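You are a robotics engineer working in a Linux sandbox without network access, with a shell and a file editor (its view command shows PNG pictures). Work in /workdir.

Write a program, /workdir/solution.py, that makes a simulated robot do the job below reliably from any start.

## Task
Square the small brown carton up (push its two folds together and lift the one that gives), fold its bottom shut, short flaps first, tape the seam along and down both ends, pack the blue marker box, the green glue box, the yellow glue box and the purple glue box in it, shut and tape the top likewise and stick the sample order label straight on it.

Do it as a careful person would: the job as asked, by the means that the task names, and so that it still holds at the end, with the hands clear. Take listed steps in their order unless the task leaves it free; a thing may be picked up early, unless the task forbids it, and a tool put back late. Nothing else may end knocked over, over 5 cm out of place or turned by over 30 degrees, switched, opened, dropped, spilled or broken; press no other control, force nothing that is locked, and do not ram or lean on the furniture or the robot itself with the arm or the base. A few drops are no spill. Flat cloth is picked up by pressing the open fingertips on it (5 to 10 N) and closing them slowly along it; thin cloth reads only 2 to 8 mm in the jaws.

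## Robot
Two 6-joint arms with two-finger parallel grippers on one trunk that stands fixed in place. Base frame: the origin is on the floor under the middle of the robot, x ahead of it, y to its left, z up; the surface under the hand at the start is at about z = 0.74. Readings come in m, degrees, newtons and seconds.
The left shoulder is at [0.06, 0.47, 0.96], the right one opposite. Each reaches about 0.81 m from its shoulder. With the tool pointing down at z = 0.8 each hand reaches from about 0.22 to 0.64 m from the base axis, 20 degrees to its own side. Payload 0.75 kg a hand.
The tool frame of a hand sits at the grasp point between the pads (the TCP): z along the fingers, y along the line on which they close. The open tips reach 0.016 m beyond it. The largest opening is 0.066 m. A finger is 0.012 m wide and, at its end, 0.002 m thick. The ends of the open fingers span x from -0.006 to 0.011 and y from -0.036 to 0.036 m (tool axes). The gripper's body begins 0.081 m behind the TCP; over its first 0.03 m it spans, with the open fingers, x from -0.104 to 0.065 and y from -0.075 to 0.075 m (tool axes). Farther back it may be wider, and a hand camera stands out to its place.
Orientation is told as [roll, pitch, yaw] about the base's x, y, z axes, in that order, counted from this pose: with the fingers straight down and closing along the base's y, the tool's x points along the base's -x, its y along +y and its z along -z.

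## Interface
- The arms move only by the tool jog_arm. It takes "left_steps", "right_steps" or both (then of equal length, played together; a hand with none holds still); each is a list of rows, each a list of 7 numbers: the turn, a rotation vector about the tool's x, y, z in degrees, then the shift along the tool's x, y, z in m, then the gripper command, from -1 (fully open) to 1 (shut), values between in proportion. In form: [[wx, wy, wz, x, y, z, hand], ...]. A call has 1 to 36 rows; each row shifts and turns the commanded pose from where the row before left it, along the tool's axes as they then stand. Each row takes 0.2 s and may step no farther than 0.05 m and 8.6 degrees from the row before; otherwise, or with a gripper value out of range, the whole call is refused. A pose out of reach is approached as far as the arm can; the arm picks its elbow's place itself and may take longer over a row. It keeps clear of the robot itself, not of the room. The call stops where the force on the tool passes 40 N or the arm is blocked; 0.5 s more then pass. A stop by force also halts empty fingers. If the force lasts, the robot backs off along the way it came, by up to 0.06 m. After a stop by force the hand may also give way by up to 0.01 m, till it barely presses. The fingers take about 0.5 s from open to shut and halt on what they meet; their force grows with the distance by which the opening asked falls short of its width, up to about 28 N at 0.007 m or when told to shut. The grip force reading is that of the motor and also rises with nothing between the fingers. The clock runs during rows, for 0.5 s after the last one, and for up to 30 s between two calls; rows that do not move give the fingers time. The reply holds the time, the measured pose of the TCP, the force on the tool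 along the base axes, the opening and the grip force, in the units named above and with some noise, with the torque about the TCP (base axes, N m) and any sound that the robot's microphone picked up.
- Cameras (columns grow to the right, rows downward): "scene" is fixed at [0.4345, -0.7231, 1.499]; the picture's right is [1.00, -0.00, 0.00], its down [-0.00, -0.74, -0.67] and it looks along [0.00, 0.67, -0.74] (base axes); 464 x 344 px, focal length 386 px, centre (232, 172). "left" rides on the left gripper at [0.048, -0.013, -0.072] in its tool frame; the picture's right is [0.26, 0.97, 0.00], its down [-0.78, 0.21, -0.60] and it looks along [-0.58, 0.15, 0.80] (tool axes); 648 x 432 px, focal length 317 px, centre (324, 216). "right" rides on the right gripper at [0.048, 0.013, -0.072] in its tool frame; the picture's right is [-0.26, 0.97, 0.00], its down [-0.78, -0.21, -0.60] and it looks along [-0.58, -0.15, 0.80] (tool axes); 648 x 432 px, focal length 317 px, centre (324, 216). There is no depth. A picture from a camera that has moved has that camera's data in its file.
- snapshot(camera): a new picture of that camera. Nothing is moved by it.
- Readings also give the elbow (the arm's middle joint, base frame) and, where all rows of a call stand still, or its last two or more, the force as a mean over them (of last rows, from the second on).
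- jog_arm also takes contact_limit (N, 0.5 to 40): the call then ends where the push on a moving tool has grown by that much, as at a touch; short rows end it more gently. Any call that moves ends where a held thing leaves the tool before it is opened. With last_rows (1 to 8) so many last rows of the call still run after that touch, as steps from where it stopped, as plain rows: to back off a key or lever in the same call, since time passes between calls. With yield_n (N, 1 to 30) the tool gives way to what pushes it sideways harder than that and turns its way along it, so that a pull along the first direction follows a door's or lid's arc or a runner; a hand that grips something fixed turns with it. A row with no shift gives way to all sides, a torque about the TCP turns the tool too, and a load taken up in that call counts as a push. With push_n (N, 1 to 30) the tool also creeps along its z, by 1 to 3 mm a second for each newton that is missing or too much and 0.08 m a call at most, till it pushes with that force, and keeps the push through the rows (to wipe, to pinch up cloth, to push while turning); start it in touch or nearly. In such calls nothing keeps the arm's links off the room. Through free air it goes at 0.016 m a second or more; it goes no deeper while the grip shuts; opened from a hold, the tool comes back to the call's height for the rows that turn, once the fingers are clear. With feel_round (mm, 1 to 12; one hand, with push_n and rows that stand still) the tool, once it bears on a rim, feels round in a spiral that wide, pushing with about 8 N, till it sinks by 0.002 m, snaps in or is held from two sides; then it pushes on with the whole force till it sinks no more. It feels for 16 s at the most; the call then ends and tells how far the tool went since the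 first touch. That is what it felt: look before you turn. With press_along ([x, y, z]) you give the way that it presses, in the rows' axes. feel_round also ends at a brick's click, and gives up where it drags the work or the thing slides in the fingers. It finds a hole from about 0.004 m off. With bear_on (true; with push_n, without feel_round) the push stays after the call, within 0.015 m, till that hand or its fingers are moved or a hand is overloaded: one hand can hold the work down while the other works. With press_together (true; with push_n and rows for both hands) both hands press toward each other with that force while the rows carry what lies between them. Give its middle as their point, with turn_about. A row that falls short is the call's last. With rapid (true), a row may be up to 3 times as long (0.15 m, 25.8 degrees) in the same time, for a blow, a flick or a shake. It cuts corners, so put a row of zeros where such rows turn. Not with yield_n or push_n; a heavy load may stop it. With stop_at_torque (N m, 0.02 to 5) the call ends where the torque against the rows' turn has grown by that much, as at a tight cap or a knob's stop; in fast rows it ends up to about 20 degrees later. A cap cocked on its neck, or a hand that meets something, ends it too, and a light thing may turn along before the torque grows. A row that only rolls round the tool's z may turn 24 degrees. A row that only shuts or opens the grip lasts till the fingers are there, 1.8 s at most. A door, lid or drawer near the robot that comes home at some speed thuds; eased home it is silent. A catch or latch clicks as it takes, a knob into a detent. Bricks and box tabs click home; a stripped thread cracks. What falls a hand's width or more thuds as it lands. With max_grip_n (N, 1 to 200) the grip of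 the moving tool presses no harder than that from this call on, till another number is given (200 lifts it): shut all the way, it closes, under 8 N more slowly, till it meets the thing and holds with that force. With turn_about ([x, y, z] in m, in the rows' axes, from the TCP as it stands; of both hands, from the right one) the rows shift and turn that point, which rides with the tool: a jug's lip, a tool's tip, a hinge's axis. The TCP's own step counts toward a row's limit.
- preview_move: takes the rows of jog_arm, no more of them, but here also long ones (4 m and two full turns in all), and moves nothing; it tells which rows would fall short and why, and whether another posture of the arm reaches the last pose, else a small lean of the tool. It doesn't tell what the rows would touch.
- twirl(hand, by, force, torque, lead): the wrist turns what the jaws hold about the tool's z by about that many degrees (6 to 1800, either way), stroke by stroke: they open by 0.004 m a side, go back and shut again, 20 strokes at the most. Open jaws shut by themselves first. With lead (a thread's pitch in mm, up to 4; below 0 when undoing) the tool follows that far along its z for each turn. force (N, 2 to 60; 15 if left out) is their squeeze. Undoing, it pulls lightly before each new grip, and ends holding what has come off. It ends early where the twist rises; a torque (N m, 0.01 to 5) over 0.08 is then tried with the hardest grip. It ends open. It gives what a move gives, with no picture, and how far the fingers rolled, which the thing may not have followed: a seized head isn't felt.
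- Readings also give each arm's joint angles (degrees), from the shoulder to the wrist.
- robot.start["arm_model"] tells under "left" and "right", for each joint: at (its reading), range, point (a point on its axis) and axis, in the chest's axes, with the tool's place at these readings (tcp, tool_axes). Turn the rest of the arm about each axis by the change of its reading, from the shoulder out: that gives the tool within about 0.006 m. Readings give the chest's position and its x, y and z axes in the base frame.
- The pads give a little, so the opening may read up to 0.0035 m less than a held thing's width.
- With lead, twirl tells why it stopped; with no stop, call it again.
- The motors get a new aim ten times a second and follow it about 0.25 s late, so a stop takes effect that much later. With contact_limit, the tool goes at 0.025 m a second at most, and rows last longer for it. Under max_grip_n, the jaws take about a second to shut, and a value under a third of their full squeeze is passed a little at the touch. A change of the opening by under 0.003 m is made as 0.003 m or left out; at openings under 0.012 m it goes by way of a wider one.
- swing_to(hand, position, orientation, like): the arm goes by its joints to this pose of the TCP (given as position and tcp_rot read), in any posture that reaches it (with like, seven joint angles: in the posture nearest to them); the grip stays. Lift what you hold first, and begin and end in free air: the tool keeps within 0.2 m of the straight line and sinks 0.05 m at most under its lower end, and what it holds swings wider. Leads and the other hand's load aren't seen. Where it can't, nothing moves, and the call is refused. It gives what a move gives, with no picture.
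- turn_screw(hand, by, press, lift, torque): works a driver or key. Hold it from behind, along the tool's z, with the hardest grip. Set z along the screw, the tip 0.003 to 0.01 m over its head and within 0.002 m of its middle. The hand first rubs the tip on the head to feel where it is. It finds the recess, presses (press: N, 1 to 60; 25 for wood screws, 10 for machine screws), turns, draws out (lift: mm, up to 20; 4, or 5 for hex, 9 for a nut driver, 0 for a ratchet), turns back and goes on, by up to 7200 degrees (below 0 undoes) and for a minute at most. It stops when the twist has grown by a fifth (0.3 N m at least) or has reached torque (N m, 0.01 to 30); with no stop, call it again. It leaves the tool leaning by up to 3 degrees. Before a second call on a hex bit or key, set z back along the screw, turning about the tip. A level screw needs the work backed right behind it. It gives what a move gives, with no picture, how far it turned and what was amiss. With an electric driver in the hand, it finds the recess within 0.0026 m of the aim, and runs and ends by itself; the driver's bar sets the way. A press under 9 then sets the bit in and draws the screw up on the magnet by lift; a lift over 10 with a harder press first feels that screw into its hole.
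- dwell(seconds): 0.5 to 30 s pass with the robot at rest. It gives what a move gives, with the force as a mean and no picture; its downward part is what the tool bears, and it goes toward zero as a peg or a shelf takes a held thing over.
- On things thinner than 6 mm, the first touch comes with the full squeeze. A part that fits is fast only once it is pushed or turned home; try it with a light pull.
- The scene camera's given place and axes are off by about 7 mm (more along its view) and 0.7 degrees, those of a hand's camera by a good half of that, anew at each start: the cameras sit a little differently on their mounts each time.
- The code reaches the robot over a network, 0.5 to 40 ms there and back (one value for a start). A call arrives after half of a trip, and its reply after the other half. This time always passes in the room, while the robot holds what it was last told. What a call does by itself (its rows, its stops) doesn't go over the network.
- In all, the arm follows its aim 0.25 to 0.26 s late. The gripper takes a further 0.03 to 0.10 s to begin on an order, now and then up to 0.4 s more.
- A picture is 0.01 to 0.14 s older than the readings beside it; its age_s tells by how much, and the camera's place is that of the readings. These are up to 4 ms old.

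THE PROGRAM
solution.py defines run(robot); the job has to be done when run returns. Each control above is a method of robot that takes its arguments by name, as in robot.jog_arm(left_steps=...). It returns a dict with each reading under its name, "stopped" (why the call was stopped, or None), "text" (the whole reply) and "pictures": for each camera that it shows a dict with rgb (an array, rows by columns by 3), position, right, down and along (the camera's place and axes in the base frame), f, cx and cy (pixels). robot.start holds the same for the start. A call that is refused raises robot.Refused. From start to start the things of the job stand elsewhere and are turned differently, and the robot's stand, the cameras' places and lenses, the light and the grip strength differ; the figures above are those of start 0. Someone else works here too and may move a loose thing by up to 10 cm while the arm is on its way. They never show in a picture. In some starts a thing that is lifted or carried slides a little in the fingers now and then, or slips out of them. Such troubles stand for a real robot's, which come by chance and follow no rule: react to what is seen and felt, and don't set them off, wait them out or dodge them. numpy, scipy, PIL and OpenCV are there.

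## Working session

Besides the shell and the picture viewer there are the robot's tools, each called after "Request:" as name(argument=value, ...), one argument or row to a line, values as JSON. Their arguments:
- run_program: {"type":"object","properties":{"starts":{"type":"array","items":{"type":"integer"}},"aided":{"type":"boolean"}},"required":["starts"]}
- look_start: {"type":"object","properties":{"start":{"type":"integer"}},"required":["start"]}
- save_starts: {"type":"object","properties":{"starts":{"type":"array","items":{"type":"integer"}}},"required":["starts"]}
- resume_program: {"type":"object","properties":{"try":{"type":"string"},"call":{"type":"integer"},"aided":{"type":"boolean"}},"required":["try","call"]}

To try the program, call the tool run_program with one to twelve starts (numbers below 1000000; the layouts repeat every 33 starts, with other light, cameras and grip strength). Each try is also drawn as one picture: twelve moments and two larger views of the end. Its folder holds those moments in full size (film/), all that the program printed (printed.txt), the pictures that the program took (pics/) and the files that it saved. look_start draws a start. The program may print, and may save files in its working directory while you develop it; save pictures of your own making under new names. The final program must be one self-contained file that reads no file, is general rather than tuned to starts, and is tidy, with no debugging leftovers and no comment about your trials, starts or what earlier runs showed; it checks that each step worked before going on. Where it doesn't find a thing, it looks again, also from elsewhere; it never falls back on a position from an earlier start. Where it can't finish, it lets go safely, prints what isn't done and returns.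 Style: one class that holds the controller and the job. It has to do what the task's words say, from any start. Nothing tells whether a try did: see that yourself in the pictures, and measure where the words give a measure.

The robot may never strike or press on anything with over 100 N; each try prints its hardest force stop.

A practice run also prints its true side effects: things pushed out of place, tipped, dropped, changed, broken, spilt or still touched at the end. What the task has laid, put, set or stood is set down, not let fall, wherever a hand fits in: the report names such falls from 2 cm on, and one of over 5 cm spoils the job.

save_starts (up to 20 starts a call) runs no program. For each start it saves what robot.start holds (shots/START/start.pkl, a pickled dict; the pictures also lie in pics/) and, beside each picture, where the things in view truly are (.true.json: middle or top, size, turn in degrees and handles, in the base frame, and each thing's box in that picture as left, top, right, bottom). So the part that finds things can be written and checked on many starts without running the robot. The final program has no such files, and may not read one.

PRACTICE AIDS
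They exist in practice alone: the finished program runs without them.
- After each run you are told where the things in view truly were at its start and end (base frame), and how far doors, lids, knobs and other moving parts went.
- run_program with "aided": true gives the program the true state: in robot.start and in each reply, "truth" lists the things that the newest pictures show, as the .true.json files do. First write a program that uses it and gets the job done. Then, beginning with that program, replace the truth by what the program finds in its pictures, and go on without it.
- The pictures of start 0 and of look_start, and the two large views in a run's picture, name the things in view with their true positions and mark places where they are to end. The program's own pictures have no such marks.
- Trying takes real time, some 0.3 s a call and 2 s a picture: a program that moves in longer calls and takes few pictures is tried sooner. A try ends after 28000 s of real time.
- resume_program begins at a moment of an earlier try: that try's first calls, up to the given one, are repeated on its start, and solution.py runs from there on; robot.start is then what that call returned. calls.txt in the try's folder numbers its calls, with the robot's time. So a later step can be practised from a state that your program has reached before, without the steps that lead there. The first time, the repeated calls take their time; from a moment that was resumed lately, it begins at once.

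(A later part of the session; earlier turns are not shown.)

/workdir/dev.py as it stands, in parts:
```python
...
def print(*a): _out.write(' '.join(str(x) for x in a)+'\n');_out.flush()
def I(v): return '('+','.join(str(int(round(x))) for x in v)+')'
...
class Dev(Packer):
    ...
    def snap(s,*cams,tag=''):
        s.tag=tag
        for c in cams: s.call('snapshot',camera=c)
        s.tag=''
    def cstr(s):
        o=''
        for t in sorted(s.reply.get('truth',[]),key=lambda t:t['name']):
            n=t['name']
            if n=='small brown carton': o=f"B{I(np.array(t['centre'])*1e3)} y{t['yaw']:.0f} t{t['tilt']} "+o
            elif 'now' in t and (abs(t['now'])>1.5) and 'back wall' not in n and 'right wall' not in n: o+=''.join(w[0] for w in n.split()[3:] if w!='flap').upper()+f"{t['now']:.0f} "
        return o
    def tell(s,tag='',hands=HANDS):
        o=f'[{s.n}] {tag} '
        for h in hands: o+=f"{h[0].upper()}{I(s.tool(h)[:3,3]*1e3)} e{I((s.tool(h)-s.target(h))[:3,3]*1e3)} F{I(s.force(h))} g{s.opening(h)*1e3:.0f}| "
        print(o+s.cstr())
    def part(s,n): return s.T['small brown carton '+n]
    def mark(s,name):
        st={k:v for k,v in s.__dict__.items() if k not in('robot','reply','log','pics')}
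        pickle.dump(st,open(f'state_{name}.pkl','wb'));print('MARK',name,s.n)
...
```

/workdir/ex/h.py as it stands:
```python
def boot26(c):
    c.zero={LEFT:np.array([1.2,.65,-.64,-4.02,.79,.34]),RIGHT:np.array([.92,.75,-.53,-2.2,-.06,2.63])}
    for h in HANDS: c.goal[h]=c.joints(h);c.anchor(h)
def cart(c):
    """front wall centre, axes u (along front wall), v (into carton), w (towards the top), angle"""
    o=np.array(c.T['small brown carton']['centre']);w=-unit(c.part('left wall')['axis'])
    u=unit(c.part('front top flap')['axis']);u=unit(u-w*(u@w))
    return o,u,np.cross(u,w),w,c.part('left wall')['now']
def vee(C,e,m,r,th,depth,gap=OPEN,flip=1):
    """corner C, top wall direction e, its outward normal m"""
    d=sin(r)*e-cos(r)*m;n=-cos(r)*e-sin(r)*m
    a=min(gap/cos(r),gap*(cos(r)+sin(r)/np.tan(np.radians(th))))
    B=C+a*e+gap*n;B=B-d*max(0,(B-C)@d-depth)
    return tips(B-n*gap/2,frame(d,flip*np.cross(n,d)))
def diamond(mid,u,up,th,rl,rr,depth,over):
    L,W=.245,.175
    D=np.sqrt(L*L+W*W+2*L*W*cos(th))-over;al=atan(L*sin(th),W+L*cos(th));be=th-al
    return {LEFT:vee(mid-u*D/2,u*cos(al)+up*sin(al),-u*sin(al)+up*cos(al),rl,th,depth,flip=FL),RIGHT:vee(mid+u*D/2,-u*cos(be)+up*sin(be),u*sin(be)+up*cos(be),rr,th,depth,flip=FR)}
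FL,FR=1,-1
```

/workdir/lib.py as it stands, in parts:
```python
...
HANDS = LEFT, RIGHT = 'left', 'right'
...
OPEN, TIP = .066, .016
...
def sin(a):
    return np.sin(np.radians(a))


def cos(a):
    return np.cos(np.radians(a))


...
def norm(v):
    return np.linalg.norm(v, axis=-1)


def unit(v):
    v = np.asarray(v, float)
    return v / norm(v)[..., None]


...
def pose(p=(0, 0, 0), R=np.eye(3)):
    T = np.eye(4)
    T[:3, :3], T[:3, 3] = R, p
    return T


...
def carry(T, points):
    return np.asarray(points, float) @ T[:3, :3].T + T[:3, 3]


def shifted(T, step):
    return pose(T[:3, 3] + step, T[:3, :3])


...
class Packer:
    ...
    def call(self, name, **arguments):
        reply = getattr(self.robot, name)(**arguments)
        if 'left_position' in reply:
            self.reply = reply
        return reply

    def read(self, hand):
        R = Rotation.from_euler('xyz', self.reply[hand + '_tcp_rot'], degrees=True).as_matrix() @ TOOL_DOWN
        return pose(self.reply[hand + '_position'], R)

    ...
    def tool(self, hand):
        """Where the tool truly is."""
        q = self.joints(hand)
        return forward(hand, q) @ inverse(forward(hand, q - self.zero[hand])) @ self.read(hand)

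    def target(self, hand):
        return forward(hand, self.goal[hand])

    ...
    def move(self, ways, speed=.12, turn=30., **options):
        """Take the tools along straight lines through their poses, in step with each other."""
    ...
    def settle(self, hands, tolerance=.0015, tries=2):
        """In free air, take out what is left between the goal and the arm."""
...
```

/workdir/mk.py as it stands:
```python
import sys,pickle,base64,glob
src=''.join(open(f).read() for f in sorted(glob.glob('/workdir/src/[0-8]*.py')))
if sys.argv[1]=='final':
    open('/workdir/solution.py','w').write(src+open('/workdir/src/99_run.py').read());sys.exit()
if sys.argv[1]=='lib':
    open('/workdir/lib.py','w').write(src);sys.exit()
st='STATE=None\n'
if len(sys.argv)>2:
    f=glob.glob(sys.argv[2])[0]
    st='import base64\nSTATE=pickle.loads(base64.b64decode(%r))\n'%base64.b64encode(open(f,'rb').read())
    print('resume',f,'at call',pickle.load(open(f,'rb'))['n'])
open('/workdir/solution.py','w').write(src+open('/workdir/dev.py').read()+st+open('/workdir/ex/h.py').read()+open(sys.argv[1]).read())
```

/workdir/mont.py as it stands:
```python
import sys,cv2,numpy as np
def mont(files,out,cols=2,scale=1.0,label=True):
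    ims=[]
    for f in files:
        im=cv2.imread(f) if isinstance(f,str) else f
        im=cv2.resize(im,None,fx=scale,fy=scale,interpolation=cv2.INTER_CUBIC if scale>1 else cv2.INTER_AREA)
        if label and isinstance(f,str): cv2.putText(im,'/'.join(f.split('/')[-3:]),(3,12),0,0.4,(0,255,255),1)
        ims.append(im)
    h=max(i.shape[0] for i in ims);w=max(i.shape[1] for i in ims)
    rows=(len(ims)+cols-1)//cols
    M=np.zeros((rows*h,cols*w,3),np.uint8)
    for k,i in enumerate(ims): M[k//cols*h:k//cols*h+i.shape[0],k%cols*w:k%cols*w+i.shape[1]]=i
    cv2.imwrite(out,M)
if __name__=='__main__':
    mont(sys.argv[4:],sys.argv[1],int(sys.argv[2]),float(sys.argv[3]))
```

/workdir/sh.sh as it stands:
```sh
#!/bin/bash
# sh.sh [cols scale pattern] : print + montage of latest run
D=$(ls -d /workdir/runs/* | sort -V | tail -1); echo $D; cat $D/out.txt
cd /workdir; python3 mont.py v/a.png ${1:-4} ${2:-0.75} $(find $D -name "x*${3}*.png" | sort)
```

```bash
cd /workdir && cat runs/018_start26/out.txt | head -70 && cat ex/a1.py && ls shots/26 shots/26/pics && cat shots/26/pics/*scene.true.json | head -c 6000
```

```text
[8] down r=18 L(434,96,758) e(0,2,1) F(0,0,2) g66| R(477,-328,768) e(1,1,1) F(-2,-1,2) g66| B(478,-49,742) y-84 t0 LW2 
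[11] push 0 L(435,81,758) e(0,1,0) F(-5,5,1) g66| R(475,-314,767) e(0,1,0) F(-4,0,2) g66| LW2 
       (508,-338,750)
[12] push -0.004 L(435,78,758) e(0,1,1) F(-5,5,1) g66| R(475,-312,767) e(0,-1,0) F(-4,-3,2) g66| LW2 
       (508,-336,749)
[15] lift 0.004 L(436,77,758) e(1,1,0) F(-6,7,2) g66| R(475,-312,768) e(1,-2,-2) F(1,-2,-4) g66| LW2 
       (508,-336,751)
[16] lift 0.008 L(436,77,758) e(1,2,0) F(-4,6,2) g66| R(475,-312,772) e(1,-3,-2) F(1,-1,-3) g66| LW2 
       (508,-336,755)
[17] lift 0.012 L(436,77,758) e(1,2,0) F(-6,8,1) g66| R(475,-312,776) e(1,-4,-2) F(1,-2,-4) g66| LW2 
       (508,-336,759)
[18] lift 0.018 L(437,76,758) e(2,3,0) F(-5,7,2) g66| R(475,-312,781) e(1,-5,-4) F(-1,-4,-4) g66| LW2 
       (508,-336,764)
[19] lift 0.03 L(438,76,757) e(2,5,0) F(-6,11,4) g66| R(475,-311,793) e(1,-7,-3) F(0,-6,-5) g66| LW2 
       (507,-336,777)
[24] off L(433,102,811) e(0,2,-5) F(0,0,-3) g66| R(476,-336,825) e(0,-1,-2) F(-1,0,-3) g66| LW2 
[28] down r=35 L(434,95,758) e(-1,0,1) F(0,0,2) g66| R(474,-336,774) e(0,0,0) F(-4,0,2) g66| LW2 
[31] push 0 L(437,81,759) e(1,0,1) F(-5,4,2) g66| R(472,-320,773) e(0,1,0) F(2,0,1) g66| LW2 
       (507,-336,750)
[32] push -0.004 L(438,79,758) e(1,2,1) F(-5,8,1) g66| R(472,-318,773) e(0,-1,0) F(2,-2,0) g66| LW2 
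       (506,-334,750)
[35] lift 0.004 L(438,79,758) e(1,3,0) F(-4,6,1) g66| R(470,-318,774) e(-2,-1,-3) F(4,-1,-4) g66| LW2 
       (504,-335,751)
[36] lift 0.008 L(439,78,758) e(2,3,0) F(-4,6,3) g66| R(471,-318,777) e(-1,-3,-4) F(4,-3,-4) g66| LW2 
       (504,-335,755)
[37] lift 0.012 L(439,78,758) e(2,3,0) F(-4,8,0) g66| R(471,-318,781) e(-1,-3,-4) F(5,-3,-5) g66| LW2 
       (505,-335,758)
[38] lift 0.018 L(440,78,758) e(3,4,0) F(-5,7,2) g66| R(471,-318,787) e(-1,-4,-4) F(4,-4,-4) g66| LW2 
       (505,-335,764)
[39] lift 0.03 L(441,77,757) e(4,6,0) F(-6,9,3) g66| R(471,-317,800) e(-1,-6,-3) F(4,-4,-4) g66| LW2 
       (504,-335,778)
[44] off L(436,103,812) e(1,2,-3) F(-1,0,-3) g66| R(474,-342,831) e(0,-1,-2) F(0,0,-4) g66| LW2 
[48] down r=50 L(436,95,756) e(0,-1,9) F(-11,12,16) g66| R(473,-345,801) e(2,-1,0) F(-3,1,2) g66| LW2 
[51] push 0 L(442,86,756) e(5,5,8) F(-6,10,13) g66| R(469,-331,799) e(-1,0,-1) F(2,-1,0) g66| LW2 
       (503,-335,750)
[52] push -0.004 L(443,82,757) e(6,5,8) F(-7,12,12) g66| R(469,-327,798) e(-1,0,-2) F(2,-1,0) g66| LW2 
       (503,-335,750)
[55] lift 0.004 L(444,81,757) e(6,4,8) F(-7,13,12) g66| R(467,-326,799) e(-3,0,-4) F(5,0,-3) g66| LW2 
       (503,-335,750)
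[56] lift 0.008 L(444,80,756) e(6,4,7) F(-8,12,12) g66| R(467,-325,804) e(-3,0,-3) F(4,0,-4) g66| LW2 
       (503,-336,750)
[57] lift 0.012 L(444,79,756) e(6,5,8) F(-8,13,13) g66| R(467,-324,808) e(-2,0,-3) F(4,0,-4) g66| LW2 
       (503,-336,750)
[58] lift 0.018 L(445,79,756) e(6,5,7) F(-7,13,12) g66| R(468,-323,814) e(-2,1,-3) F(4,0,-4) g66| LW2 
       (503,-337,750)
[59] lift 0.03 L(446,76,757) e(7,5,7) F(-6,13,13) g66| R(468,-320,826) e(-2,0,-3) F(3,0,-3) g66| LW2 
       (502,-339,750)
[64] off L(438,103,800) e(2,2,-5) F(-1,0,-4) g66| R(472,-352,859) e(0,-1,-2) F(0,0,-3) g66| LW2 
def job(c):
    t=c.T['small brown carton'];o=np.array(t['centre']);u=rz(t['yaw'])[:,0];o[2]=.74
    def tool(d,a): 
        a=np.radians(a);return frame(d*np.sin(a)-Z*np.cos(a),-d*np.cos(a)-Z*np.sin(a))
    RL=tool(u,42);RR=tool(-u,35);o=o-.01*np.cross(Z,u)
    def at(p,R): return (p-R[:,2]*.016,R)
    c.move(left=at(o-.15*u+.12*Z,RL),right=at(o+.31*u+.14*Z,RR))
    l=at(o-.14*u+.025*Z,RL);r=at(o+.31*u+.025*Z,RR)
    c.move(left=l,right=r);c.settle(l,r);c.tell('settled')
    for h in HANDS:
        c.move(**{h:(c.cmd[h][0]-.04*Z,)},v=.02,contact_limit=6);c.tell('touch')
        c.move(**{h:(c.cmd[h][0]+.004*Z,)},v=.02);c.tell('up')
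    c.mark('down')
    c.move(left=(c.cmd['left'][0]+.02*u,),right=(c.cmd['right'][0]-.02*u,),v=.04);c.tell('touch')
    for i in range(3):
        c.move(right=(c.cmd['right'][0]-.006*u,),v=.04);c.tell('push')
    c.snap('scene');c.snap('left');c.snap('right')
    p0=c.cmd['right'][0].copy()
    for a in range(10,101,10):
        a_=np.radians(a)
        c.move(right=(p0+.17*(np.cos(a_)-1)*u+.17*np.sin(a_)*Z,),v=.06);c.tell(f'arc {a}')
        if a%30==0: c.snap('scene')
    c.snap('left');c.snap('right')
    c.move(right=(c.cmd['right'][0]+.1*u+.03*Z,),v=.06);c.tell('off')
    c.took(c.r.dwell(seconds=5));c.tell('later')
    c.snap('scene')
shots/26:
pics
start.pkl

shots/26/pics:
000_left.json
000_left.png
000_left.true.json
000_right.json
000_right.png
000_right.true.json
000_scene.json
000_scene.png
000_scene.true.json
{"time_s": 0.0, "things": [{"name": "small brown carton", "centre": [0.478, -0.049, 0.742], "size": [0.24, 0.101, 0.004], "yaw": -84.0, "tilt": 0, "foot_top_z": [0.74, 0.743], "box": [219, 200, 257, 211]}, {"name": "blue marker box", "centre": [0.68, 0.209, 0.76], "size": [0.14, 0.04, 0.04], "yaw": -24.0, "tilt": 0, "foot_top_z": [0.74, 0.78], "box": [115, 190, 162, 241]}, {"name": "small brown carton inside", "top": [0.433, -0.054, 0.828], "size": [0.228, 0.158], "yaw": -84.0}, {"name": "green glue box", "centre": [0.718, 0.331, 0.761], "size": [0.102, 0.042, 0.042], "yaw": 36.0, "tilt": 0, "foot_top_z": [0.74, 0.782], "box": [75, 233, 122, 265]}, {"name": "yellow glue box", "centre": [0.544, 0.165, 0.754], "size": [0.11, 0.053, 0.028], "yaw": -94.0, "tilt": 0, "foot_top_z": [0.74, 0.768], "box": [174, 199, 214, 245]}, {"name": "purple glue box", "centre": [0.562, 0.355, 0.754], "size": [0.11, 0.053, 0.028], "yaw": -4.0, "tilt": 0, "foot_top_z": [0.74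, 0.768], "box": [124, 261, 178, 304]}, {"name": "sample order label", "centre": [0.636, -0.388, 0.815], "size": [0.076, 0.114, 0.0], "yaw": -79.0, "tilt": 0, "foot_top_z": [0.814, 0.816], "box": [224, 56, 264, 76]}, {"name": "small brown carton left bottom flap", "centre": [0.385, -0.024, 0.749], "handles": [[0.353, -0.055, 0.75]], "moves": "turns", "axis": [0.1, -0.99, 0.03], "pivot": [0.428, -0.019, 0.749], "now": 0.0, "shut_open": [90.0, 0.0], "box": [255, 161, 301, 217]}, {"name": "small brown carton front bottom flap", "centre": [0.385, -0.059, 0.742], "handles": [[0.346, -0.024, 0.742]], "moves": "turns", "axis": [-0.1, 0.99, 0.0], "pivot": [0.427, -0.055, 0.742], "now": 0.0, "shut_open": [90.0, 0.0], "box": [257, 154, 307, 218]}, {"name": "small brown carton back bottom flap", "centre": [0.402, -0.228, 0.752], "handles": [[0.372, -0.271, 0.752]], "moves": "turns", "axis": [0.1, -0.99, 0.0], "pivot": [0.445, -0.224, 0.752], "now": 0.0, "shut_open": [90.0, 0.0], "box": [273, 105, 318, 167]}, {"name": "small brown carton left wall", "centre": [0.474, -0.015, 0.749], "moves": "turns", "axis": [-0.99, -0.1, 0.0], "pivot": [0.483, -0.099, 0.75], "now": 2.0, "shut_open": [90.0, 0.0], "box": [220, 153, 271, 210]}, {"name": "small brown carton back wall", "centre": [0.496, -0.218, 0.752], "moves": "turns", "axis": [-0.99, -0.1, 0.0], "pivot": [0.508, -0.338, 0.75], "now": 178.0, "shut_open": [90.0, 0.0], "box": [237, 98, 292, 161]}, {"name": "small brown carton left top flap", "centre": [0.564, -0.005, 0.749], "handles": [[0.598, -0.002, 0.749]], "moves": "turns", "axis": [-0.1, 0.99, -0.03], "pivot": [0.521, -0.01, 0.749], "now": 0.0, "shut_open": [90.0, 0.0], "box": [190, 147, 239, 200]}, {"name": "small brown carton front top flap", "centre": [0.571, -0.04, 0.742], "handles":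 [[0.606, -0.036, 0.742]], "moves": "turns", "axis": [0.1, -0.99, 0.0], "pivot": [0.528, -0.044, 0.742], "now": 0.0, "shut_open": [90.0, 0.0], "box": [189, 146, 237, 200]}, {"name": "small brown carton back top flap", "centre": [0.589, -0.209, 0.752], "handles": [[0.623, -0.205, 0.752]], "moves": "turns", "axis": [-0.1, 0.99, 0.0], "pivot": [0.546, -0.213, 0.752], "now": 0.0, "shut_open": [90.0, 0.0], "box": [210, 93, 259, 152]}]}
```

View /workdir/start0/pics/000_scene.png

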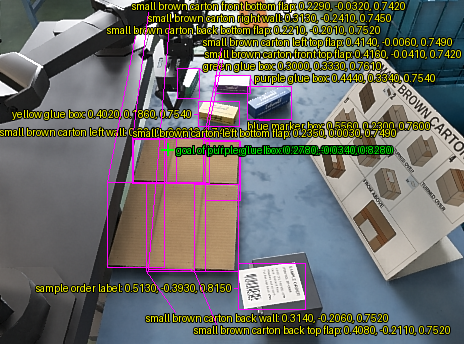

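```bash
cd /workdir && for r in 008 015 016 017; do echo == $r; cat runs/${r}_start26/out.txt 2>/dev/null | cut -c1-170 | head -40 || true; done; ls runs/008_start26; cat ex/a5.py
```

```text
== 008
[4] settled L (454,100,776) e(3,7,-7) F(-1,1,2) g66| R (500,-367,777) e(1,4,3) F(2,0,2) g66| B[478 -49 742] y-84 t0 LW2 
STOP 5 stopped in row 6 (left hand): the force on the tool changed by as much as was asked; the commanded pose now lies on the row's line, as far along as the tool got
[5] touch L (452,99,764) e(0,0,0) F(0,-1,2) g66| R (499,-368,776) e(1,3,3) F(-2,0,0) g66| B[478 -49 742] y-84 t0 LW2 
[6] up L (451,100,764) e(0,1,-4) F(2,-2,0) g66| R (499,-368,776) e(1,3,3) F(-2,0,0) g66| B[478 -49 742] y-84 t0 LW2 
STOP 7 stopped in row 7 (right hand): the force on the tool changed by as much as was asked; the commanded pose now lies on the row's line, as far along as the tool got
[7] touch L (451,100,764) e(-1,1,-4) F(-3,0,2) g66| R (500,-368,763) e(0,0,0) F(-2,0,4) g66| B[478 -49 742] y-84 t0 LW2 
[8] up L (451,100,764) e(-1,1,-4) F(-2,0,1) g66| R (499,-368,763) e(0,0,-4) F(2,0,-1) g66| B[478 -49 742] y-84 t0 LW2 
MARK down 8
[9] touch L (454,82,770) e(1,2,2) F(-5,4,4) g66| R (498,-352,763) e(0,-4,-3) F(5,-2,0) g66| B[478 -49 742] y-84 t0 LW2 
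[10] push L (455,82,770) e(1,2,2) F(-5,7,4) g66| R (499,-351,763) e(2,-9,-4) F(5,-6,1) g66| B[478 -49 742] y-84 t0 LW2 
[11] push L (456,83,770) e(2,3,2) F(-4,8,6) g66| R (500,-350,763) e(4,-14,-4) F(5,-10,2) g66| B[479 -48 742] y-84 t0 LW2 
[12] push L (458,84,770) e(4,5,2) F(-5,10,8) g66| R (500,-348,763) e(4,-18,-4) F(5,-12,1) g66| B[480 -46 742] y-84 t0 LW2 
[16] arc 10 L (459,86,770) e(5,6,2) F(-6,12,8) g66| R (498,-345,784) e(2,-17,-12) F(5,-10,-3) g66| B[481 -45 749] y-85 t3 LW2 RW2 
[17] arc 20 L (460,86,770) e(6,7,2) F(-4,12,9) g66| R (498,-341,813) e(3,-21,-12) F(3,-12,-1) g66| B[481 -44 757] y-85 t7 LW2 RW2 
[18] arc 30 L (461,88,770) e(7,8,2) F(-4,12,10) g66| R (498,-334,840) e(4,-27,-11) F(-1,-17,0) g66| B[483 -41 765] y-85 t11 LW2 RW2 
[20] arc 40 L (464,91,770) e(11,12,2) F(-5,17,11) g66| R (499,-324,865) e(7,-34,-11) F(-1,-22,3) g66| B[485 -36 773] y-85 t15 LW2 RW2 
[21] arc 50 L (465,89,771) e(11,10,3) F(0,10,9) g66| R (492,-280,885) e(2,-10,-12) F(-1,-5,0) g66| B[485 -45 742] y-86 t0 LW53 RW53 
[22] arc 60 L (466,88,772) e(12,9,4) F(-1,9,10) g66| R (490,-255,903) e(4,-9,-11) F(1,-4,-1) g66| B[486 -48 742] y-86 t0 LW64 RW64 
[24] arc 70 L (459,82,771) e(5,2,3) F(0,3,3) g66| R (486,-224,916) e(2,-6,-10) F(-2,-2,-3) g66| B[487 -58 756] y-86 t7 LW69 RW69 
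[25] arc 80 L (458,82,771) e(5,2,3) F(-1,2,2) g66| R (482,-195,930) e(1,-5,-4) F(-2,-3,0) g66| B[487 -50 787] y-85 t22 LW55 RW55 
[26] arc 90 L (458,81,771) e(4,2,3) F(-1,3,2) g66| R (480,-166,940) e(2,-5,3) F(-5,-4,0) g66| B[486 -40 808] y-85 t34 LW43 RW43 
[28] arc 100 L (459,82,771) e(5,3,3) F(-1,6,3) g66| R (484,-145,944) e(9,-13,10) F(-5,-12,7) g66| B[488 -30 819] y-85 t40 LW38 RW38 
[31] off L (456,80,770) e(3,1,2) F(-1,0,1) g66| R (488,-230,952) e(3,1,-12) F(6,2,-1) g66| B[488 -47 793] y-85 t25 LW39 RW39 
[32] later L (456,80,769) e(2,1,1) F(-1,1,2) g66| R (488,-231,953) e(2,0,-11) F(4,1,-1) g66| B[488 -47 792] y-85 t25 LW39 RW39 
== 015
4 ["left joints allow a turn about the tool's z of: [120.0, -220.0]", "right joints allow a turn about the tool's z of: [260.0, -80.0]"]
[4] above L(462,96,857) e(-2,0,1) F(-5,5,-1) g66| R(509,-363,876) e(-1,-1,1) F(-5,0,0) g66| B(478,-49,742) y-84 t0 LW2 
5 ["left joints allow a turn about the tool's z of: [120.0, -220.0]", "right joints allow a turn about the tool's z of: [270.0, -80.0]"]
[5] low L(462,95,770) e(-2,-1,0) F(0,0,2) g66| R(507,-363,769) e(-3,-2,-2) F(-3,0,1) g66| B(478,-49,742) y-84 t0 LW2 
6 ["left joints allow a turn about the tool's z of: [120.0, -220.0]", "right joints allow a turn about the tool's z of: [270.0, -80.0]"]
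7 ["right joints allow a turn about the tool's z of: [270.0, -80.0]"]
[7] settled L(464,96,771) e(0,0,0) F(-5,4,1) g66| R(509,-362,771) e(-1,0,0) F(3,1,-3) g66| B(478,-49,742) y-84 t0 LW2 
8 ["left joints allow a turn about the tool's z of: [120.0, -220.0]", "right joints allow a turn about the tool's z of: [270.0, -80.0]"]
[8] z 0.008 L(465,94,764) e(1,-1,0) F(0,0,2) g66| R(511,-362,766) e(1,-1,2) F(0,0,2) g66| B(478,-49,742) y-84 t0 LW2 
9 ["left joints allow a turn about the tool's z of: [120.0, -220.0]", "right joints allow a turn about the tool's z of: [270.0, -80.0]"]
[9] z 0.004 L(465,95,762) e(2,0,2) F(-1,1,2) g66| R(510,-363,762) e(1,-1,2) F(2,0,2) g66| B(478,-49,742) y-84 t0 LW2 
10 ["left joints allow a turn about the tool's z of: [120.0, -220.0]", "right joints allow a turn about the tool's z of: [270.0, -80.0]"]
[10] z 0.001 L(464,96,757) e(1,0,0) F(-5,3,2) g66| R(509,-363,759) e(0,-1,2) F(0,0,2) g66| B(478,-49,742) y-84 t0 LW2 
11 ["left joints allow a turn about the tool's z of: [120.0, -220.0]", "right joints allow a turn about the tool's z of: [270.0, -80.0]"]
[11] z -0.002 L(465,96,756) e(1,0,3) F(-6,5,5) g66| R(509,-363,755) e(0,-1,2) F(0,0,2) g66| B(478,-49,742) y-84 t0 LW2 
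MARK down 11
12 ["left joints allow a turn about the tool's z of: [120.0, -220.0]", "right joints allow a turn about the tool's z of: [270.0, -80.0]"]
[12] push 0.008 L(465,88,758) e(1,0,1) F(-6,4,2) g66| R(509,-353,758) e(1,0,1) F(-1,-1,-4) g66| B(478,-49,742) y-84 t0 LW2 
13 ["left joints allow a turn about the tool's z of: [120.0, -220.0]", "right joints allow a turn about the tool's z of: [270.0, -80.0]"]
[13] push 0.016 L(465,80,758) e(0,1,1) F(-6,5,1) g66| R(508,-347,759) e(0,-1,2) F(-4,-1,1) g66| B(478,-49,742) y-84 t0 LW2 
14 ["left joints allow a turn about the tool's z of: [120.0, -220.0]", "right joints allow a turn about the tool's z of: [260.0, -80.0]"]
[14] push 0.022 L(468,77,757) e(2,3,0) F(-5,6,4) g66| R(508,-344,759) e(1,-5,2) F(-4,-5,3) g66| B(479,-51,742) y-84 t0 LW2 
15 ["left joints allow a turn about the tool's z of: [120.0, -220.0]", "right joints allow a turn about the tool's z of: [260.0, -80.0]"]
[15] push 0.028 L(470,76,757) e(4,8,0) F(-9,13,6) g66| R(509,-345,759) e(2,-11,2) F(-5,-9,4) g66| B(481,-52,742) y-85 t0 LW2 
16 ["left joints allow a turn about the tool's z of: [120.0, -220.0]", "right joints allow a turn about the tool's z of: [260.0, -80.0]"]
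[16] push 0.034 L(472,75,757) e(6,13,0) F(-14,21,11) g66| R(509,-345,759) e(3,-17,2) F(-10,-14,6) g66| B(482,-52,742) y-85 t0 LW2 
17 ["left joints allow a turn about the tool's z of: [120.0, -220.0]", "right joints allow a turn about the tool's z of: [260.0, -80.0]"]
[17] push 0.04 L(474,76,757) e(7,20,0) F(-19,31,15) g66| R(510,-344,759) e(4,-23,2) F(-10,-17,6) g66| B(484,-51,742) y-85 t0 LW2 
STOP 18 stopped in row 2 (left hand): the force on the tool passed its limit at 40 N (the readings are from after the stop); the commanded pose is now the measured one
[18] push 0.046 L(476,77,757) e(0,0,0) F(3,-2,7) g66| R(510,-344,759) e(0,0,0) F(3,1,-1) g66| B(485,-51,742) y-85 t0 LW2 
22 ["left joints allow a turn about the tool's z of: [120.0, -230.0]", "right joints allow a turn about the tool's z of: [260.0, -80.0]", 'stops so far: 1, the hardest at
[22] arc 20 L(468,74,766) e(3,-3,8) F(6,-5,-2) g66| R(510,-325,801) e(4,1,7) F(-1,0,-3) g66| B(483,-53,742) y-84 t0 LW2 
23 ["left joints allow a turn about the tool's z of: [110.0, -240.0]", "right joints allow a turn about the tool's z of: [260.0, -80.0]", 'stops so far: 1, the hardest at
[23] arc 30 L(467,76,766) e(2,-3,8) F(6,-4,-4) g66| R(508,-312,828) e(3,1,7) F(0,0,-3) g66| B(483,-53,742) y-84 t0 LW2 
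24 ["left joints allow a turn about the tool's z of: [90.0, -260.0]", "right joints allow a turn about the tool's z of: [260.0, -90.0]", 'stops so far: 1, the hardest at 
[24] arc 40 L(466,78,766) e(1,-3,8) F(6,-4,-4) g66| R(505,-296,853) e(2,0,8) F(0,0,-3) g66| B(483,-53,742) y-84 t0 LW2 
25 ["left joints allow a turn about the tool's z of: [70.0, -280.0]", "right joints allow a turn about the tool's z of: [250.0, -90.0]", 'stops so far: 1, the hardest at 
[25] arc 50 L(467,79,766) e(2,-4,9) F(1,-2,0) g66| R(502,-275,873) e(1,0,7) F(0,0,-3) g66| B(483,-53,742) y-84 t0 LW2 
27 ["left joints allow a turn about the tool's z of: [60.0, -290.0]", "right joints allow a turn about the tool's z of: [250.0, -90.0]", 'stops so far: 1, the hardest at 
[27] arc 60 L(467,79,770) e(3,-4,13) F(1,-1,1) g66| R(499,-250,892) e(1,1,9) F(-2,0,-2) g66| B(483,-53,742) y-84 t0 LW2 
== 016
[13] push 0.016 L(465,80,759) e(0,0,1) F(-6,5,1) g66| R(509,-346,759) e(1,0,1) F(0,-1,-3) g66| B(478,-49,742) y-84 t0 LW2 
[14] push 0.031 L(470,75,757) e(4,10,0) F(-10,16,7) g66| R(511,-345,759) e(4,-14,1) F(-4,-10,2) g66| B(482,-52,742) y-85 t0 LW2 
[15] arc 3 L(471,75,757) e(4,10,-1) F(0,7,3) g66| R(510,-345,762) e(4,-14,-2) F(4,-8,-4) g66| B(482,-52,742) y-85 t0 LW2 
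[16] arc 6 L(471,76,757) e(4,9,0) F(5,1,4) g66| R(507,-335,771) e(1,-4,-2) F(-1,0,-4) g66| B(482,-52,742) y-85 t0 LW2 
[17] arc 10 L(470,76,757) e(4,8,0) F(4,1,3) g66| R(507,-333,782) e(1,-1,-2) F(-1,0,-3) g66| B(482,-52,742) y-85 t0 LW2 
[18] arc 15 L(471,76,758) e(5,6,0) F(5,0,2) g66| R(507,-330,796) e(0,-1,-1) F(0,0,-3) g66| B(482,-52,742) y-85 t0 LW2 
[19] arc 20 L(469,76,757) e(3,4,-1) F(6,-2,1) g66| R(506,-327,810) e(0,0,-1) F(0,0,-2) g66| B(481,-53,742) y-84 t0 LW2 
[21] arc 30 L(467,77,757) e(2,3,-1) F(5,-2,-2) g66| R(505,-315,835) e(0,-1,-1) F(-1,0,-3) g66| B(479,-54,742) y-84 t0 LW2 
[22] arc 40 L(466,78,757) e(0,2,0) F(5,-1,0) g66| R(503,-298,857) e(0,-1,-2) F(0,-1,-3) g66| B(471,-59,742) y-82 t0 LW2 
[23] arc 50 L(465,78,757) e(-1,1,0) F(1,0,3) g66| R(500,-277,877) e(-1,0,-2) F(0,0,-3) g66| B(471,-59,742) y-82 t0 LW2 
[25] arc 60 L(465,78,758) e(0,-1,1) F(1,-2,3) g66| R(498,-252,895) e(0,0,1) F(-5,-3,-1) g66| B(471,-59,742) y-82 t0 LW2 
[26] arc 70 L(465,78,758) e(0,0,1) F(0,-1,5) g66| R(495,-226,907) e(-1,0,1) F(-5,-3,-1) g66| B(471,-59,742) y-82 t0 LW2 
[27] arc 80 L(465,78,757) e(0,0,1) F(1,-1,6) g66| R(493,-198,914) e(0,-1,0) F(-6,-3,-1) g66| B(471,-59,742) y-82 t0 LW2 
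MARK up 30
[32] off L(461,110,812) e(-1,2,-4) F(4,-2,-4) g66| R(504,-318,911) e(-1,-1,-2) F(6,2,-1) g66| B(471,-59,742) y-82 t0 LW2 
[33] later L(461,111,813) e(-1,2,-3) F(3,-2,-2) g66| R(504,-318,912) e(-1,-2,-1) F(4,1,-2) g66| B(471,-59,742) y-82 t0 LW2 
MARK open 34
== 017
[array([-0.995, -0.1  , -0.   ]), array([-0.995, -0.1  ,  0.   ])]
[8] down L(467,57,767) e(0,1,0) F(-2,1,2) g66| R(508,-321,770) e(2,1,3) F(-3,-1,1) g66| B(478,-49,742) y-84 t0 LW2 
MARK down 8
[9] push 0 L(469,46,768) e(1,2,1) F(-6,7,2) g66| R(506,-311,769) e(1,-1,2) F(-5,-3,3) g66| B(478,-50,742) y-84 t0 LW2 
[10] push -0.005 L(472,44,767) e(3,5,0) F(-8,11,4) g66| R(508,-312,769) e(4,-7,2) F(-4,-7,1) g66| B(480,-51,742) y-84 t0 LW2 
[11] push -0.01 L(474,43,767) e(5,9,0) F(-10,17,7) g66| R(508,-313,769) e(5,-13,2) F(-4,-11,5) g66| B(483,-52,742) y-84 t0 LW2 
[12] th 5 L(475,45,769) e(5,10,1) F(1,7,8) g66| R(508,-314,775) e(4,-12,-5) F(5,-5,-6) g66| B(483,-52,744) y-85 t1 BT3 LW2 
[13] th 10 L(474,47,771) e(5,10,1) F(1,8,7) g66| R(505,-305,794) e(2,-3,0) F(3,0,-2) g66| B(483,-52,743) y-85 t0 LW3 
[14] th 20 L(474,53,775) e(5,10,0) F(0,9,6) g66| R(504,-302,822) e(0,0,-2) F(0,0,-3) g66| B(483,-53,743) y-85 t0 LW3 
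[16] th 30 L(474,56,776) e(5,16,-12) F(1,13,1) g66| R(504,-299,836) e(1,0,-2) F(1,0,-3) g66| B(483,-53,743) y-84 t0 LW3 
[17] th 40 L(466,52,778) e(-4,21,-41) F(-4,15,-8) g66| R(503,-298,842) e(0,-1,-1) F(1,0,2) g66| B(476,-57,743) y-83 t0 LW3 
STOP 18 stopped in row 5 (left hand): the arm was blocked (hand on something outside); the commanded pose is now the measured one
[18] th 50 L(462,47,782) e(0,0,1) F(1,0,0) g66| R(500,-296,846) e(0,0,0) F(-4,-1,0) g66| B(473,-61,745) y-82 t1 LW4 
[20] th 60 L(470,17,866) e(-1,1,-6) F(2,0,-3) g66| R(504,-287,865) e(2,1,-2) F(-1,0,-2) g66| B(472,-62,742) y-82 t0 LW2 
[21] th 70 L(474,8,887) e(1,1,0) F(0,0,2) g66| R(502,-276,879) e(1,1,-1) F(1,1,2) g66| B(472,-62,742) y-82 t0 LW2 
[22] th 80 L(474,4,895) e(1,1,0) F(0,-1,1) g66| R(502,-271,889) e(1,1,-1) F(1,0,2) g66| B(472,-62,742) y-82 t0 LW2 
[23] th 90 L(475,-3,900) e(1,1,0) F(-4,2,2) g66| R(500,-264,893) e(0,1,-2) F(-2,0,1) g66| B(472,-62,742) y-82 t0 LW2 
MARK up 26
calls.txt
film
film.png
log.pkl
out.txt
pics
printed.txt
solution.py
state_down.pkl
x0013_scene_.png
x0014_left_.png
x0015_right_.png
x0019_scene_.png
x0023_scene_.png
x0027_scene_.png
x0029_left_.png
x0030_right_.png
x0033_scene_.png
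def job(c):
    boot26(c);c.snap('scene');o,u,v,w,th=cart(c);o[2]=.74
    def flat(d,z): return {LEFT:vee(o-(.122+d)*u+(z+.008)*Z,u,Z,18,2,.0075,flip=FL),RIGHT:vee(o+(.292+d)*u+(z+.010)*Z,-u,Z,18,2,.0095,flip=FR)}
    print([T[:3,0] for T in flat(0,0).values()])
    c.move(flat(.012,.1),speed=.2);c.move(flat(.012,.01),speed=.08);c.settle(HANDS);c.move(flat(.012,.0005),speed=.03);c.tell('down');c.mark('down')
    for d in (0,-.005,-.010):
        c.move(flat(d,.0005),speed=.03);c.tell(f'push {d}')
    F=o-.122*u+.008*Z
    def stage(th,lift,rl,rr,depth,over,slide):
        L,W=.243,.173;be=atan(W*sin(th),L+W*cos(th));D=np.sqrt(L*L+W*W+2*L*W*cos(th));el=be*(1-lift)
        uu=u*cos(el)+Z*sin(el);up=Z*cos(el)-u*sin(el)
        return diamond(F+slide*u+Z*L*sin(be-el)+uu*D/2,uu,up,th,rl,rr,depth,over)
    for th,lift,over in ((5,0,.024),(10,0,.02),(20,0,.012),(30,.3,.008),(40,.7,.008),(50,1,.008),(60,1,.008),(70,1,.008),(80,1,.008),(90,1,.008)):
        r=np.interp(th,[5,60,90],[18,18,35])
        c.move(stage(th,lift,r,r,np.interp(th,[20,60],[.009,.03]),over,.06*(1-cos(th))),speed=.05);c.tell(f'th {th}')
        if th in (20,50,90): c.snap('scene')
    c.snap(LEFT,RIGHT);c.mark('up')
```

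```bash
cd /workdir && cat > ex/a7.py <<'E'
def corner(p,R): return pose(np.asarray(p)-R[:,2]*TIP+R[:,0]*.006,R)
def job(c):
    boot26(c);c.snap('scene')
    def fold():
        t=c.part('back wall');return I(np.array(t['pivot'])*1e3)
    for zr,tr in ((.0095,30),(.0075,30),(.0115,30)):
        o,u,v,w,th=cart(c);o[2]=.74;o=o-.0*w
        if th>8: break
        RL=tool(u,17);RR=tool(-u,tr)
        def flat(d,z,zl=.004): return {LEFT:corner(o-(.121+d)*u+zl*Z,RL),RIGHT:corner(o+(.291+d)*u+z*Z,RR)}
        c.move(flat(.012,.06,.06),speed=.2);c.move(flat(.012,zr+.008,.012),speed=.08);c.settle(HANDS);c.move(flat(.012,zr),speed=.03);c.tell(f'down {zr}')
        for d in (0,-.004,-.008,-.012,-.015):
            c.move(flat(d,zr),speed=.03);c.tell(f'push {d}')
            if d==-.004: c.snap(LEFT,RIGHT)
            c.snap('scene');print('      ',fold(),c.cstr())
            if cart(c)[4]>8: break
        for z in (.004,.01,.02,.04):
            c.move(flat(d,zr+z),speed=.02);c.tell(f'lift {z}');print('      ',fold())
            if cart(c)[4]>8: break
        c.snap(LEFT,RIGHT,'scene')
        if cart(c)[4]>8: break
        c.move(flat(.0,zr),speed=.04);c.move(flat(.02,zr),speed=.04);c.move(flat(.02,.06,.06),speed=.1);c.tell('off')
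E
python3 mk.py ex/a7.py
```

```text
(no output)
```

Request:
run_program(
  starts=[26],
  aided=true,
)

```text
start 26: the program ran to its end; ended at 64 s after 83 calls; force stops 0; side effects: none; picture: runs/019_start26/film.png
truly, at the start (base frame, m): small brown carton middle [0.478, -0.049, 0.742], turned -84.0 degrees; blue marker box middle [0.68, 0.209, 0.76], turned -24.0 degrees; small brown carton inside top [0.433, -0.054, 0.828], turned -84.0 degrees; green glue box middle [0.718, 0.331, 0.761], turned 36.0 degrees; yellow glue box middle [0.544, 0.165, 0.754], turned -94.0 degrees; purple glue box middle [0.562, 0.355, 0.754], turned -4.0 degrees; sample order label middle [0.636, -0.388, 0.815], turned -79.0 degrees; small brown carton left bottom flap middle [0.385, -0.024, 0.749], turned to 0.0 degrees (shut 90.0, open 0.0); small brown carton front bottom flap middle [0.385, -0.059, 0.742], turned to 0.0 degrees (shut 90.0, open 0.0); small brown carton back bottom flap middle [0.402, -0.228, 0.752], turned to 0.0 degrees (shut 90.0, open 0.0); small brown carton left wall middle [0.474, -0.015, 0.749], turned to 2.0 degrees (shut 90.0, open 0.0); small brown carton back wall middle [0.496, -0.218, 0.752], turned to 178.0 degrees (shut 90.0, open 0.0); small brown carton left top flap middle [0.564, -0.005, 0.749], turned to 0.0 degrees (shut 90.0, open 0.0); small brown carton front top flap middle [0.571, -0.04, 0.742], turned to 0.0 degrees (shut 90.0, open 0.0); small brown carton back top flap middle [0.589, -0.209, 0.752], turned to 0.0 degrees (shut 90.0, open 0.0)
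truly, at the end (base frame, m): small brown carton middle [0.481, -0.053, 0.742], turned -84.0 degrees; blue marker box middle [0.68, 0.209, 0.76], turned -24.0 degrees; small brown carton inside top [0.437, -0.057, 0.828], turned -84.0 degrees; green glue box middle [0.718, 0.331, 0.761], turned 36.0 degrees; yellow glue box middle [0.544, 0.165, 0.754], turned -94.0 degrees; purple glue box middle [0.562, 0.355, 0.754], turned -4.0 degrees; sample order label middle [0.636, -0.388, 0.815], turned -79.0 degrees; small brown carton left wall middle [0.478, -0.018, 0.749], turned to 2.0 degrees (shut 90.0, open 0.0); small brown carton right wall middle [0.502, -0.257, 0.745], turned to 2.0 degrees (shut 90.0, open 0.0); small brown carton left bottom flap middle [0.388, -0.027, 0.749], turned to 0.0 degrees (shut 90.0, open 0.0); label feeder middle [0.662, -0.383, 0.777], turned -79.0 degrees; small brown carton left top flap middle [0.567, -0.009, 0.749], turned to 0.0 degrees (shut 90.0, open 0.0); small brown carton right bottom flap middle [0.413, -0.266, 0.745], turned to -0.0 degrees (shut 90.0, open 0.0); small brown carton right top flap middle [0.591, -0.248, 0.745], turned to -0.0 degrees (shut 90.0, open 0.0); small brown carton back wall middle [0.498, -0.222, 0.752], turned to 178.0 degrees (shut 90.0, open 0.0); blue tape gun middle [0.534, -0.532, 0.769], turned 2.0 degrees
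truly, parts that move: small brown carton left bottom flap turns from 90 (shut) to 0 (open) degrees: 0 at the start, 0 to 0 on the way, 0 at the end; small brown carton front bottom flap turns from 90 (shut) to 0 (open) degrees: 0 at the start, 0 to 0 on the way, 0 at the end; small brown carton back bottom flap turns from 90 (shut) to 0 (open) degrees: 0 at the start, 0 to 0.1 on the way, 0.1 at the end; small brown carton left wall turns from 90 (shut) to 0 (open) degrees: 2 at the start, 2 to 4.1 on the way, 2 at the end; small brown carton back wall turns from 90 (shut) to 0 (open) degrees: 178 at the start, 175.9 to 178 on the way, 178 at the end; small brown carton left top flap turns from 90 (shut) to 0 (open) degrees: 0 at the start, 0 to 0 on the way, 0 at the end; small brown carton front top flap turns from 90 (shut) to 0 (open) degrees: 0 at the start, 0 to 0.1 on the way, 0.1 at the end; small brown carton back top flap turns from 90 (shut) to 0 (open) degrees: 0 at the start, 0 to 0.2 on the way, 0.2 at the end
```

```bash
cd /workdir && ./sh.sh 4 0.6 '_[lr]'
```

```text
/workdir/runs/019_start26
[8] down 0.0095 L(462,94,758) e(-2,0,1) F(-2,1,1) g66| R(511,-362,761) e(1,1,1) F(-5,0,2) g66| B(478,-49,742) y-84 t0 LW2 
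[9] push 0 L(465,81,758) e(0,0,0) F(-5,5,1) g66| R(507,-351,759) e(-2,1,-1) F(5,0,-3) g66| B(478,-49,742) y-84 t0 LW2 
       (508,-338,750) B(478,-49,742) y-84 t0 LW2 
[11] push -0.004 L(465,79,757) e(0,2,0) F(-6,6,0) g66| R(507,-348,759) e(-1,-1,-1) F(4,-2,-2) g66| B(478,-50,742) y-84 t0 LW2 
       (507,-338,750) B(478,-50,742) y-84 t0 LW2 
[15] push -0.008 L(467,79,757) e(2,5,-1) F(-6,9,4) g66| R(508,-349,759) e(0,-5,-1) F(5,-4,-3) g66| B(480,-50,742) y-85 t0 LW2 
       (506,-339,750) B(480,-50,742) y-85 t0 LW2 
[17] push -0.012 L(469,78,757) e(3,8,-1) F(-8,14,5) g66| R(509,-349,758) e(1,-10,-2) F(6,-7,-2) g66| B(481,-51,742) y-85 t0 LW2 
       (507,-340,750) B(481,-51,742) y-85 t0 LW2 
[19] push -0.015 L(470,77,757) e(4,10,-1) F(-9,15,6) g66| R(509,-350,758) e(2,-13,-2) F(5,-9,-2) g66| B(481,-52,742) y-85 t0 LW2 
       (507,-340,750) B(481,-52,742) y-85 t0 LW2 
[21] lift 0.004 L(470,77,757) e(4,10,-1) F(-9,17,5) g66| R(508,-350,759) e(1,-13,-5) F(7,-8,-5) g66| B(481,-52,742) y-85 t0 LW2 
       (507,-340,750)
[22] lift 0.01 L(470,77,757) e(4,10,-1) F(-7,14,6) g66| R(508,-350,766) e(1,-13,-5) F(5,-8,-4) g66| B(482,-52,743) y-85 t1 LW3 
       (508,-340,757)
[23] lift 0.02 L(470,77,757) e(4,10,-1) F(-6,14,6) g66| R(508,-349,776) e(1,-13,-4) F(6,-9,-3) g66| B(482,-52,746) y-85 t2 LW3 
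       (508,-340,767)
[24] lift 0.04 L(471,77,757) e(4,10,-1) F(-6,13,5) g66| R(507,-348,797) e(0,-11,-4) F(1,-8,-3) g66| B(482,-52,751) y-85 t4 LW4 
       (508,-338,787)
[30] off L(462,104,809) e(0,2,-5) F(0,0,-3) g66| R(510,-371,808) e(0,0,-2) F(0,1,-3) g66| B(480,-50,742) y-84 t0 LW2 
[35] down 0.0075 L(467,91,757) e(2,-1,10) F(-13,11,18) g66| R(512,-364,783) e(1,-1,0) F(-5,0,2) g66| B(480,-50,742) y-84 t0 LW2 
[36] push 0 L(472,84,757) e(5,4,9) F(-9,12,14) g66| R(510,-351,781) e(0,0,-1) F(1,0,2) g66| B(480,-50,742) y-84 t0 LW2 
       (509,-339,750) B(480,-50,742) y-84 t0 LW2 
[38] push -0.004 L(474,80,757) e(6,4,9) F(-10,13,15) g66| R(509,-347,781) e(-1,0,-1) F(2,0,2) g66| B(480,-50,742) y-84 t0 LW2 
       (509,-339,750) B(480,-50,742) y-84 t0 LW2 
[42] push -0.008 L(475,78,757) e(7,5,9) F(-9,14,14) g66| R(508,-343,780) e(-1,0,-1) F(2,-1,2) g66| B(481,-52,742) y-85 t0 LW2 
       (508,-341,750) B(481,-52,742) y-85 t0 LW2 
[44] push -0.012 L(475,77,757) e(7,9,8) F(-14,20,17) g66| R(507,-339,779) e(-2,0,-2) F(1,0,2) g66| B(481,-52,742) y-85 t0 LW2 
       (508,-341,750) B(481,-52,742) y-85 t0 LW2 
[46] push -0.015 L(475,77,757) e(6,11,8) F(-16,24,19) g66| R(507,-337,779) e(-2,0,-1) F(0,-1,1) g66| B(481,-52,742) y-85 t0 LW2 
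       (508,-341,750) B(481,-52,742) y-85 t0 LW2 
[48] lift 0.004 L(475,77,756) e(6,11,8) F(-16,24,19) g66| R(506,-336,781) e(-3,0,-4) F(3,0,-4) g66| B(481,-52,742) y-85 t0 LW2 
       (508,-341,750)
[49] lift 0.01 L(475,77,756) e(7,11,8) F(-16,24,18) g66| R(506,-336,786) e(-3,0,-4) F(2,0,-4) g66| B(481,-52,742) y-85 t0 LW2 
       (509,-341,750)
[50] lift 0.02 L(475,77,756) e(7,11,8) F(-16,24,19) g66| R(506,-337,797) e(-2,0,-4) F(-1,0,-3) g66| B(481,-53,742) y-85 t0 LW2 
       (509,-341,750)
[51] lift 0.04 L(475,77,756) e(7,11,8) F(-14,24,19) g66| R(508,-337,818) e(-1,0,-2) F(0,-1,-2) g66| B(481,-53,742) y-85 t0 LW2 
       (509,-341,750)
[57] off L(464,101,796) e(-1,1,-6) F(0,0,-4) g66| R(512,-372,833) e(0,0,-3) F(0,0,-4) g66| B(481,-53,742) y-85 t0 LW2 
[61] down 0.0115 L(468,90,758) e(1,1,1) F(-4,3,2) g66| R(512,-368,762) e(0,0,-1) F(-5,1,2) g66| B(481,-53,742) y-85 t0 LW2 
[62] push 0 L(468,78,758) e(0,0,1) F(-6,5,2) g66| R(510,-354,761) e(-2,1,-1) F(4,1,-2) g66| B(481,-53,742) y-85 t0 LW2 
       (509,-341,750) B(481,-53,742) y-85 t0 LW2 
[64] push -0.004 L(469,76,757) e(1,2,0) F(-5,6,2) g66| R(509,-352,761) e(-2,0,-1) F(4,-1,-2) g66| B(480,-54,742) y-84 t0 LW2 
       (509,-342,750) B(480,-54,742) y-84 t0 LW2 
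[68] push -0.008 L(470,76,757) e(2,6,-1) F(-10,12,4) g66| R(510,-352,761) e(0,-4,-2) F(5,-4,-2) g66| B(481,-53,742) y-84 t0 LW2 
       (509,-342,750) B(481,-53,742) y-84 t0 LW2 
[70] push -0.012 L(471,76,757) e(2,10,-1) F(-12,17,7) g66| R(511,-351,760) e(0,-8,-2) F(5,-6,-1) g66| B(481,-53,742) y-84 t0 LW2 
       (509,-341,750) B(481,-53,742) y-84 t0 LW2 
[72] push -0.015 L(473,76,757) e(3,13,-1) F(-17,24,11) g66| R(511,-351,760) e(1,-10,-2) F(5,-7,-3) g66| B(482,-53,742) y-85 t0 LW2 
       (509,-341,750) B(482,-53,742) y-85 t0 LW2 
[74] lift 0.004 L(473,76,756) e(3,13,-1) F(-16,22,11) g66| R(510,-347,765) e(0,-7,-2) F(5,-4,-1) g66| B(482,-53,742) y-85 t0 LW2 
       (509,-341,750)
[75] lift 0.01 L(473,76,756) e(3,13,-1) F(-16,23,11) g66| R(507,-340,769) e(-2,1,-3) F(4,0,-3) g66| B(482,-53,742) y-85 t0 LW2 
       (509,-341,750)
[76] lift 0.02 L(473,76,756) e(4,13,-1) F(-17,23,11) g66| R(508,-340,779) e(-2,1,-3) F(3,1,-4) g66| B(482,-53,742) y-85 t0 LW2 
       (510,-341,750)
[77] lift 0.04 L(473,76,756) e(4,13,-1) F(-12,19,12) g66| R(507,-340,800) e(-3,1,-3) F(3,0,-2) g66| B(482,-53,742) y-85 t0 LW2 
       (510,-341,750)
[83] off L(466,99,809) e(0,1,-5) F(0,-1,-3) g66| R(512,-375,807) e(-1,1,-3) F(-1,0,-4) g66| B(481,-53,742) y-84 t0 LW2 
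```

```bash
cd /workdir && python3 - <<'E'
s=open('ex/h.py').read()
a=s.index('def cart');b=s.index('def vee')
s=s[:a]+'''def cart(c,snap=True):
    """front wall centre, axes u (along front wall), v (into carton), w (towards the top), angle"""
    if snap: c.snap('scene')
    T={t['name'][19:]:t for t in c.reply['truth'] if t['name'].startswith('small brown carton')}
    w=-unit(np.mean([T[n]['axis'] for n in('left wall','back wall') if n in T] or [c.part('left wall')['axis']],0))
    u=np.mean([s*np.array(T[n+' flap']['axis']) for n,s in(('front top',1),('front bottom',-1),('back top',-1),('back bottom',1)) if n+' flap' in T],0)
    u=unit(u-w*(u@w))
    th=T['left wall']['now'] if 'left wall' in T else T['right wall']['now'] if 'right wall' in T else 180-T['back wall']['now']
    return np.array(T['']['centre'] if '' in T else c.T['small brown carton']['centre']),u,np.cross(u,w),w,th
def corner(p,R): return pose(np.asarray(p)-R[:,2]*TIP+R[:,0]*.006,R)
def cornerof(T): return carry(T,[-.006,0,TIP])
'''+s[b:]
open('ex/h.py','w').write(s)
E
cat > ex/a8.py <<'E'
def job(c):
    boot26(c)
    o,u,v,w,th=cart(c);o[2]=.74
    zr=.009
    RL=tool(u,17);RR=tool(-u,30)
    def flat(dl,d,z,zl=.004): return {LEFT:corner(o-(.121+dl)*u+zl*Z,RL),RIGHT:corner(o+(.291+d)*u+z*Z,RR)}
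    c.move(flat(.012,.012,.06,.06),speed=.2);c.move(flat(.012,.012,zr+.008,.012),speed=.08);c.settle(HANDS);c.move(flat(.012,.012,zr),speed=.03);c.tell(f'down {zr}')
    c.move(flat(-.004,.0,zr),speed=.03);c.tell('touch')
    c.move(flat(-.004,-.012,zr),speed=.03);c.tell('push')
    c.mark('push')
    F=o-.121*u+.0035*Z
    def D(): return norm(cornerof(c.tool(LEFT))-cornerof(c.tool(RIGHT)))
    for el,over in ((3,.014),(6,.016),(9,.02),(12,.025),(13,.03),(14,.034),(15,.038),(16,.042)):
        c.move({RIGHT:corner(F+(.412-over)*(u*cos(el)+Z*sin(el)),RR)},speed=.04);c.tell(f'el {el} over {over} D {D()*1e3:.0f}')
        if D()<.39: break
    c.mark('snap')
    H=o+.12*u+.0035*Z
    for th,tl in ((50,30),(60,42),(70,50),(80,52),(90,53),(95,54)):
        p=H+.172*(u*cos(th)+Z*sin(th));p=p-unit(p-F)*.006
        c.move({RIGHT:corner(p,RR),LEFT:corner(o-.119*u+(.001+.012*sin(tl))*Z,tool(u,tl))},speed=.04);c.tell(f'th {th} D {D()*1e3:.0f}')
        if th in(70,95): c.snap('scene',RIGHT)
    c.mark('up')
    c.move({RIGHT:shifted(c.target(RIGHT),.03*u+.003*Z)},speed=.04);c.tell('back')
    c.move({RIGHT:shifted(c.target(RIGHT),.05*u+.03*Z)},speed=.04);c.tell('back')
    c.snap('scene');c.call('dwell',seconds=10);c.tell('later')
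E
python3 mk.py ex/a8.py
```

```text
(no output)
```

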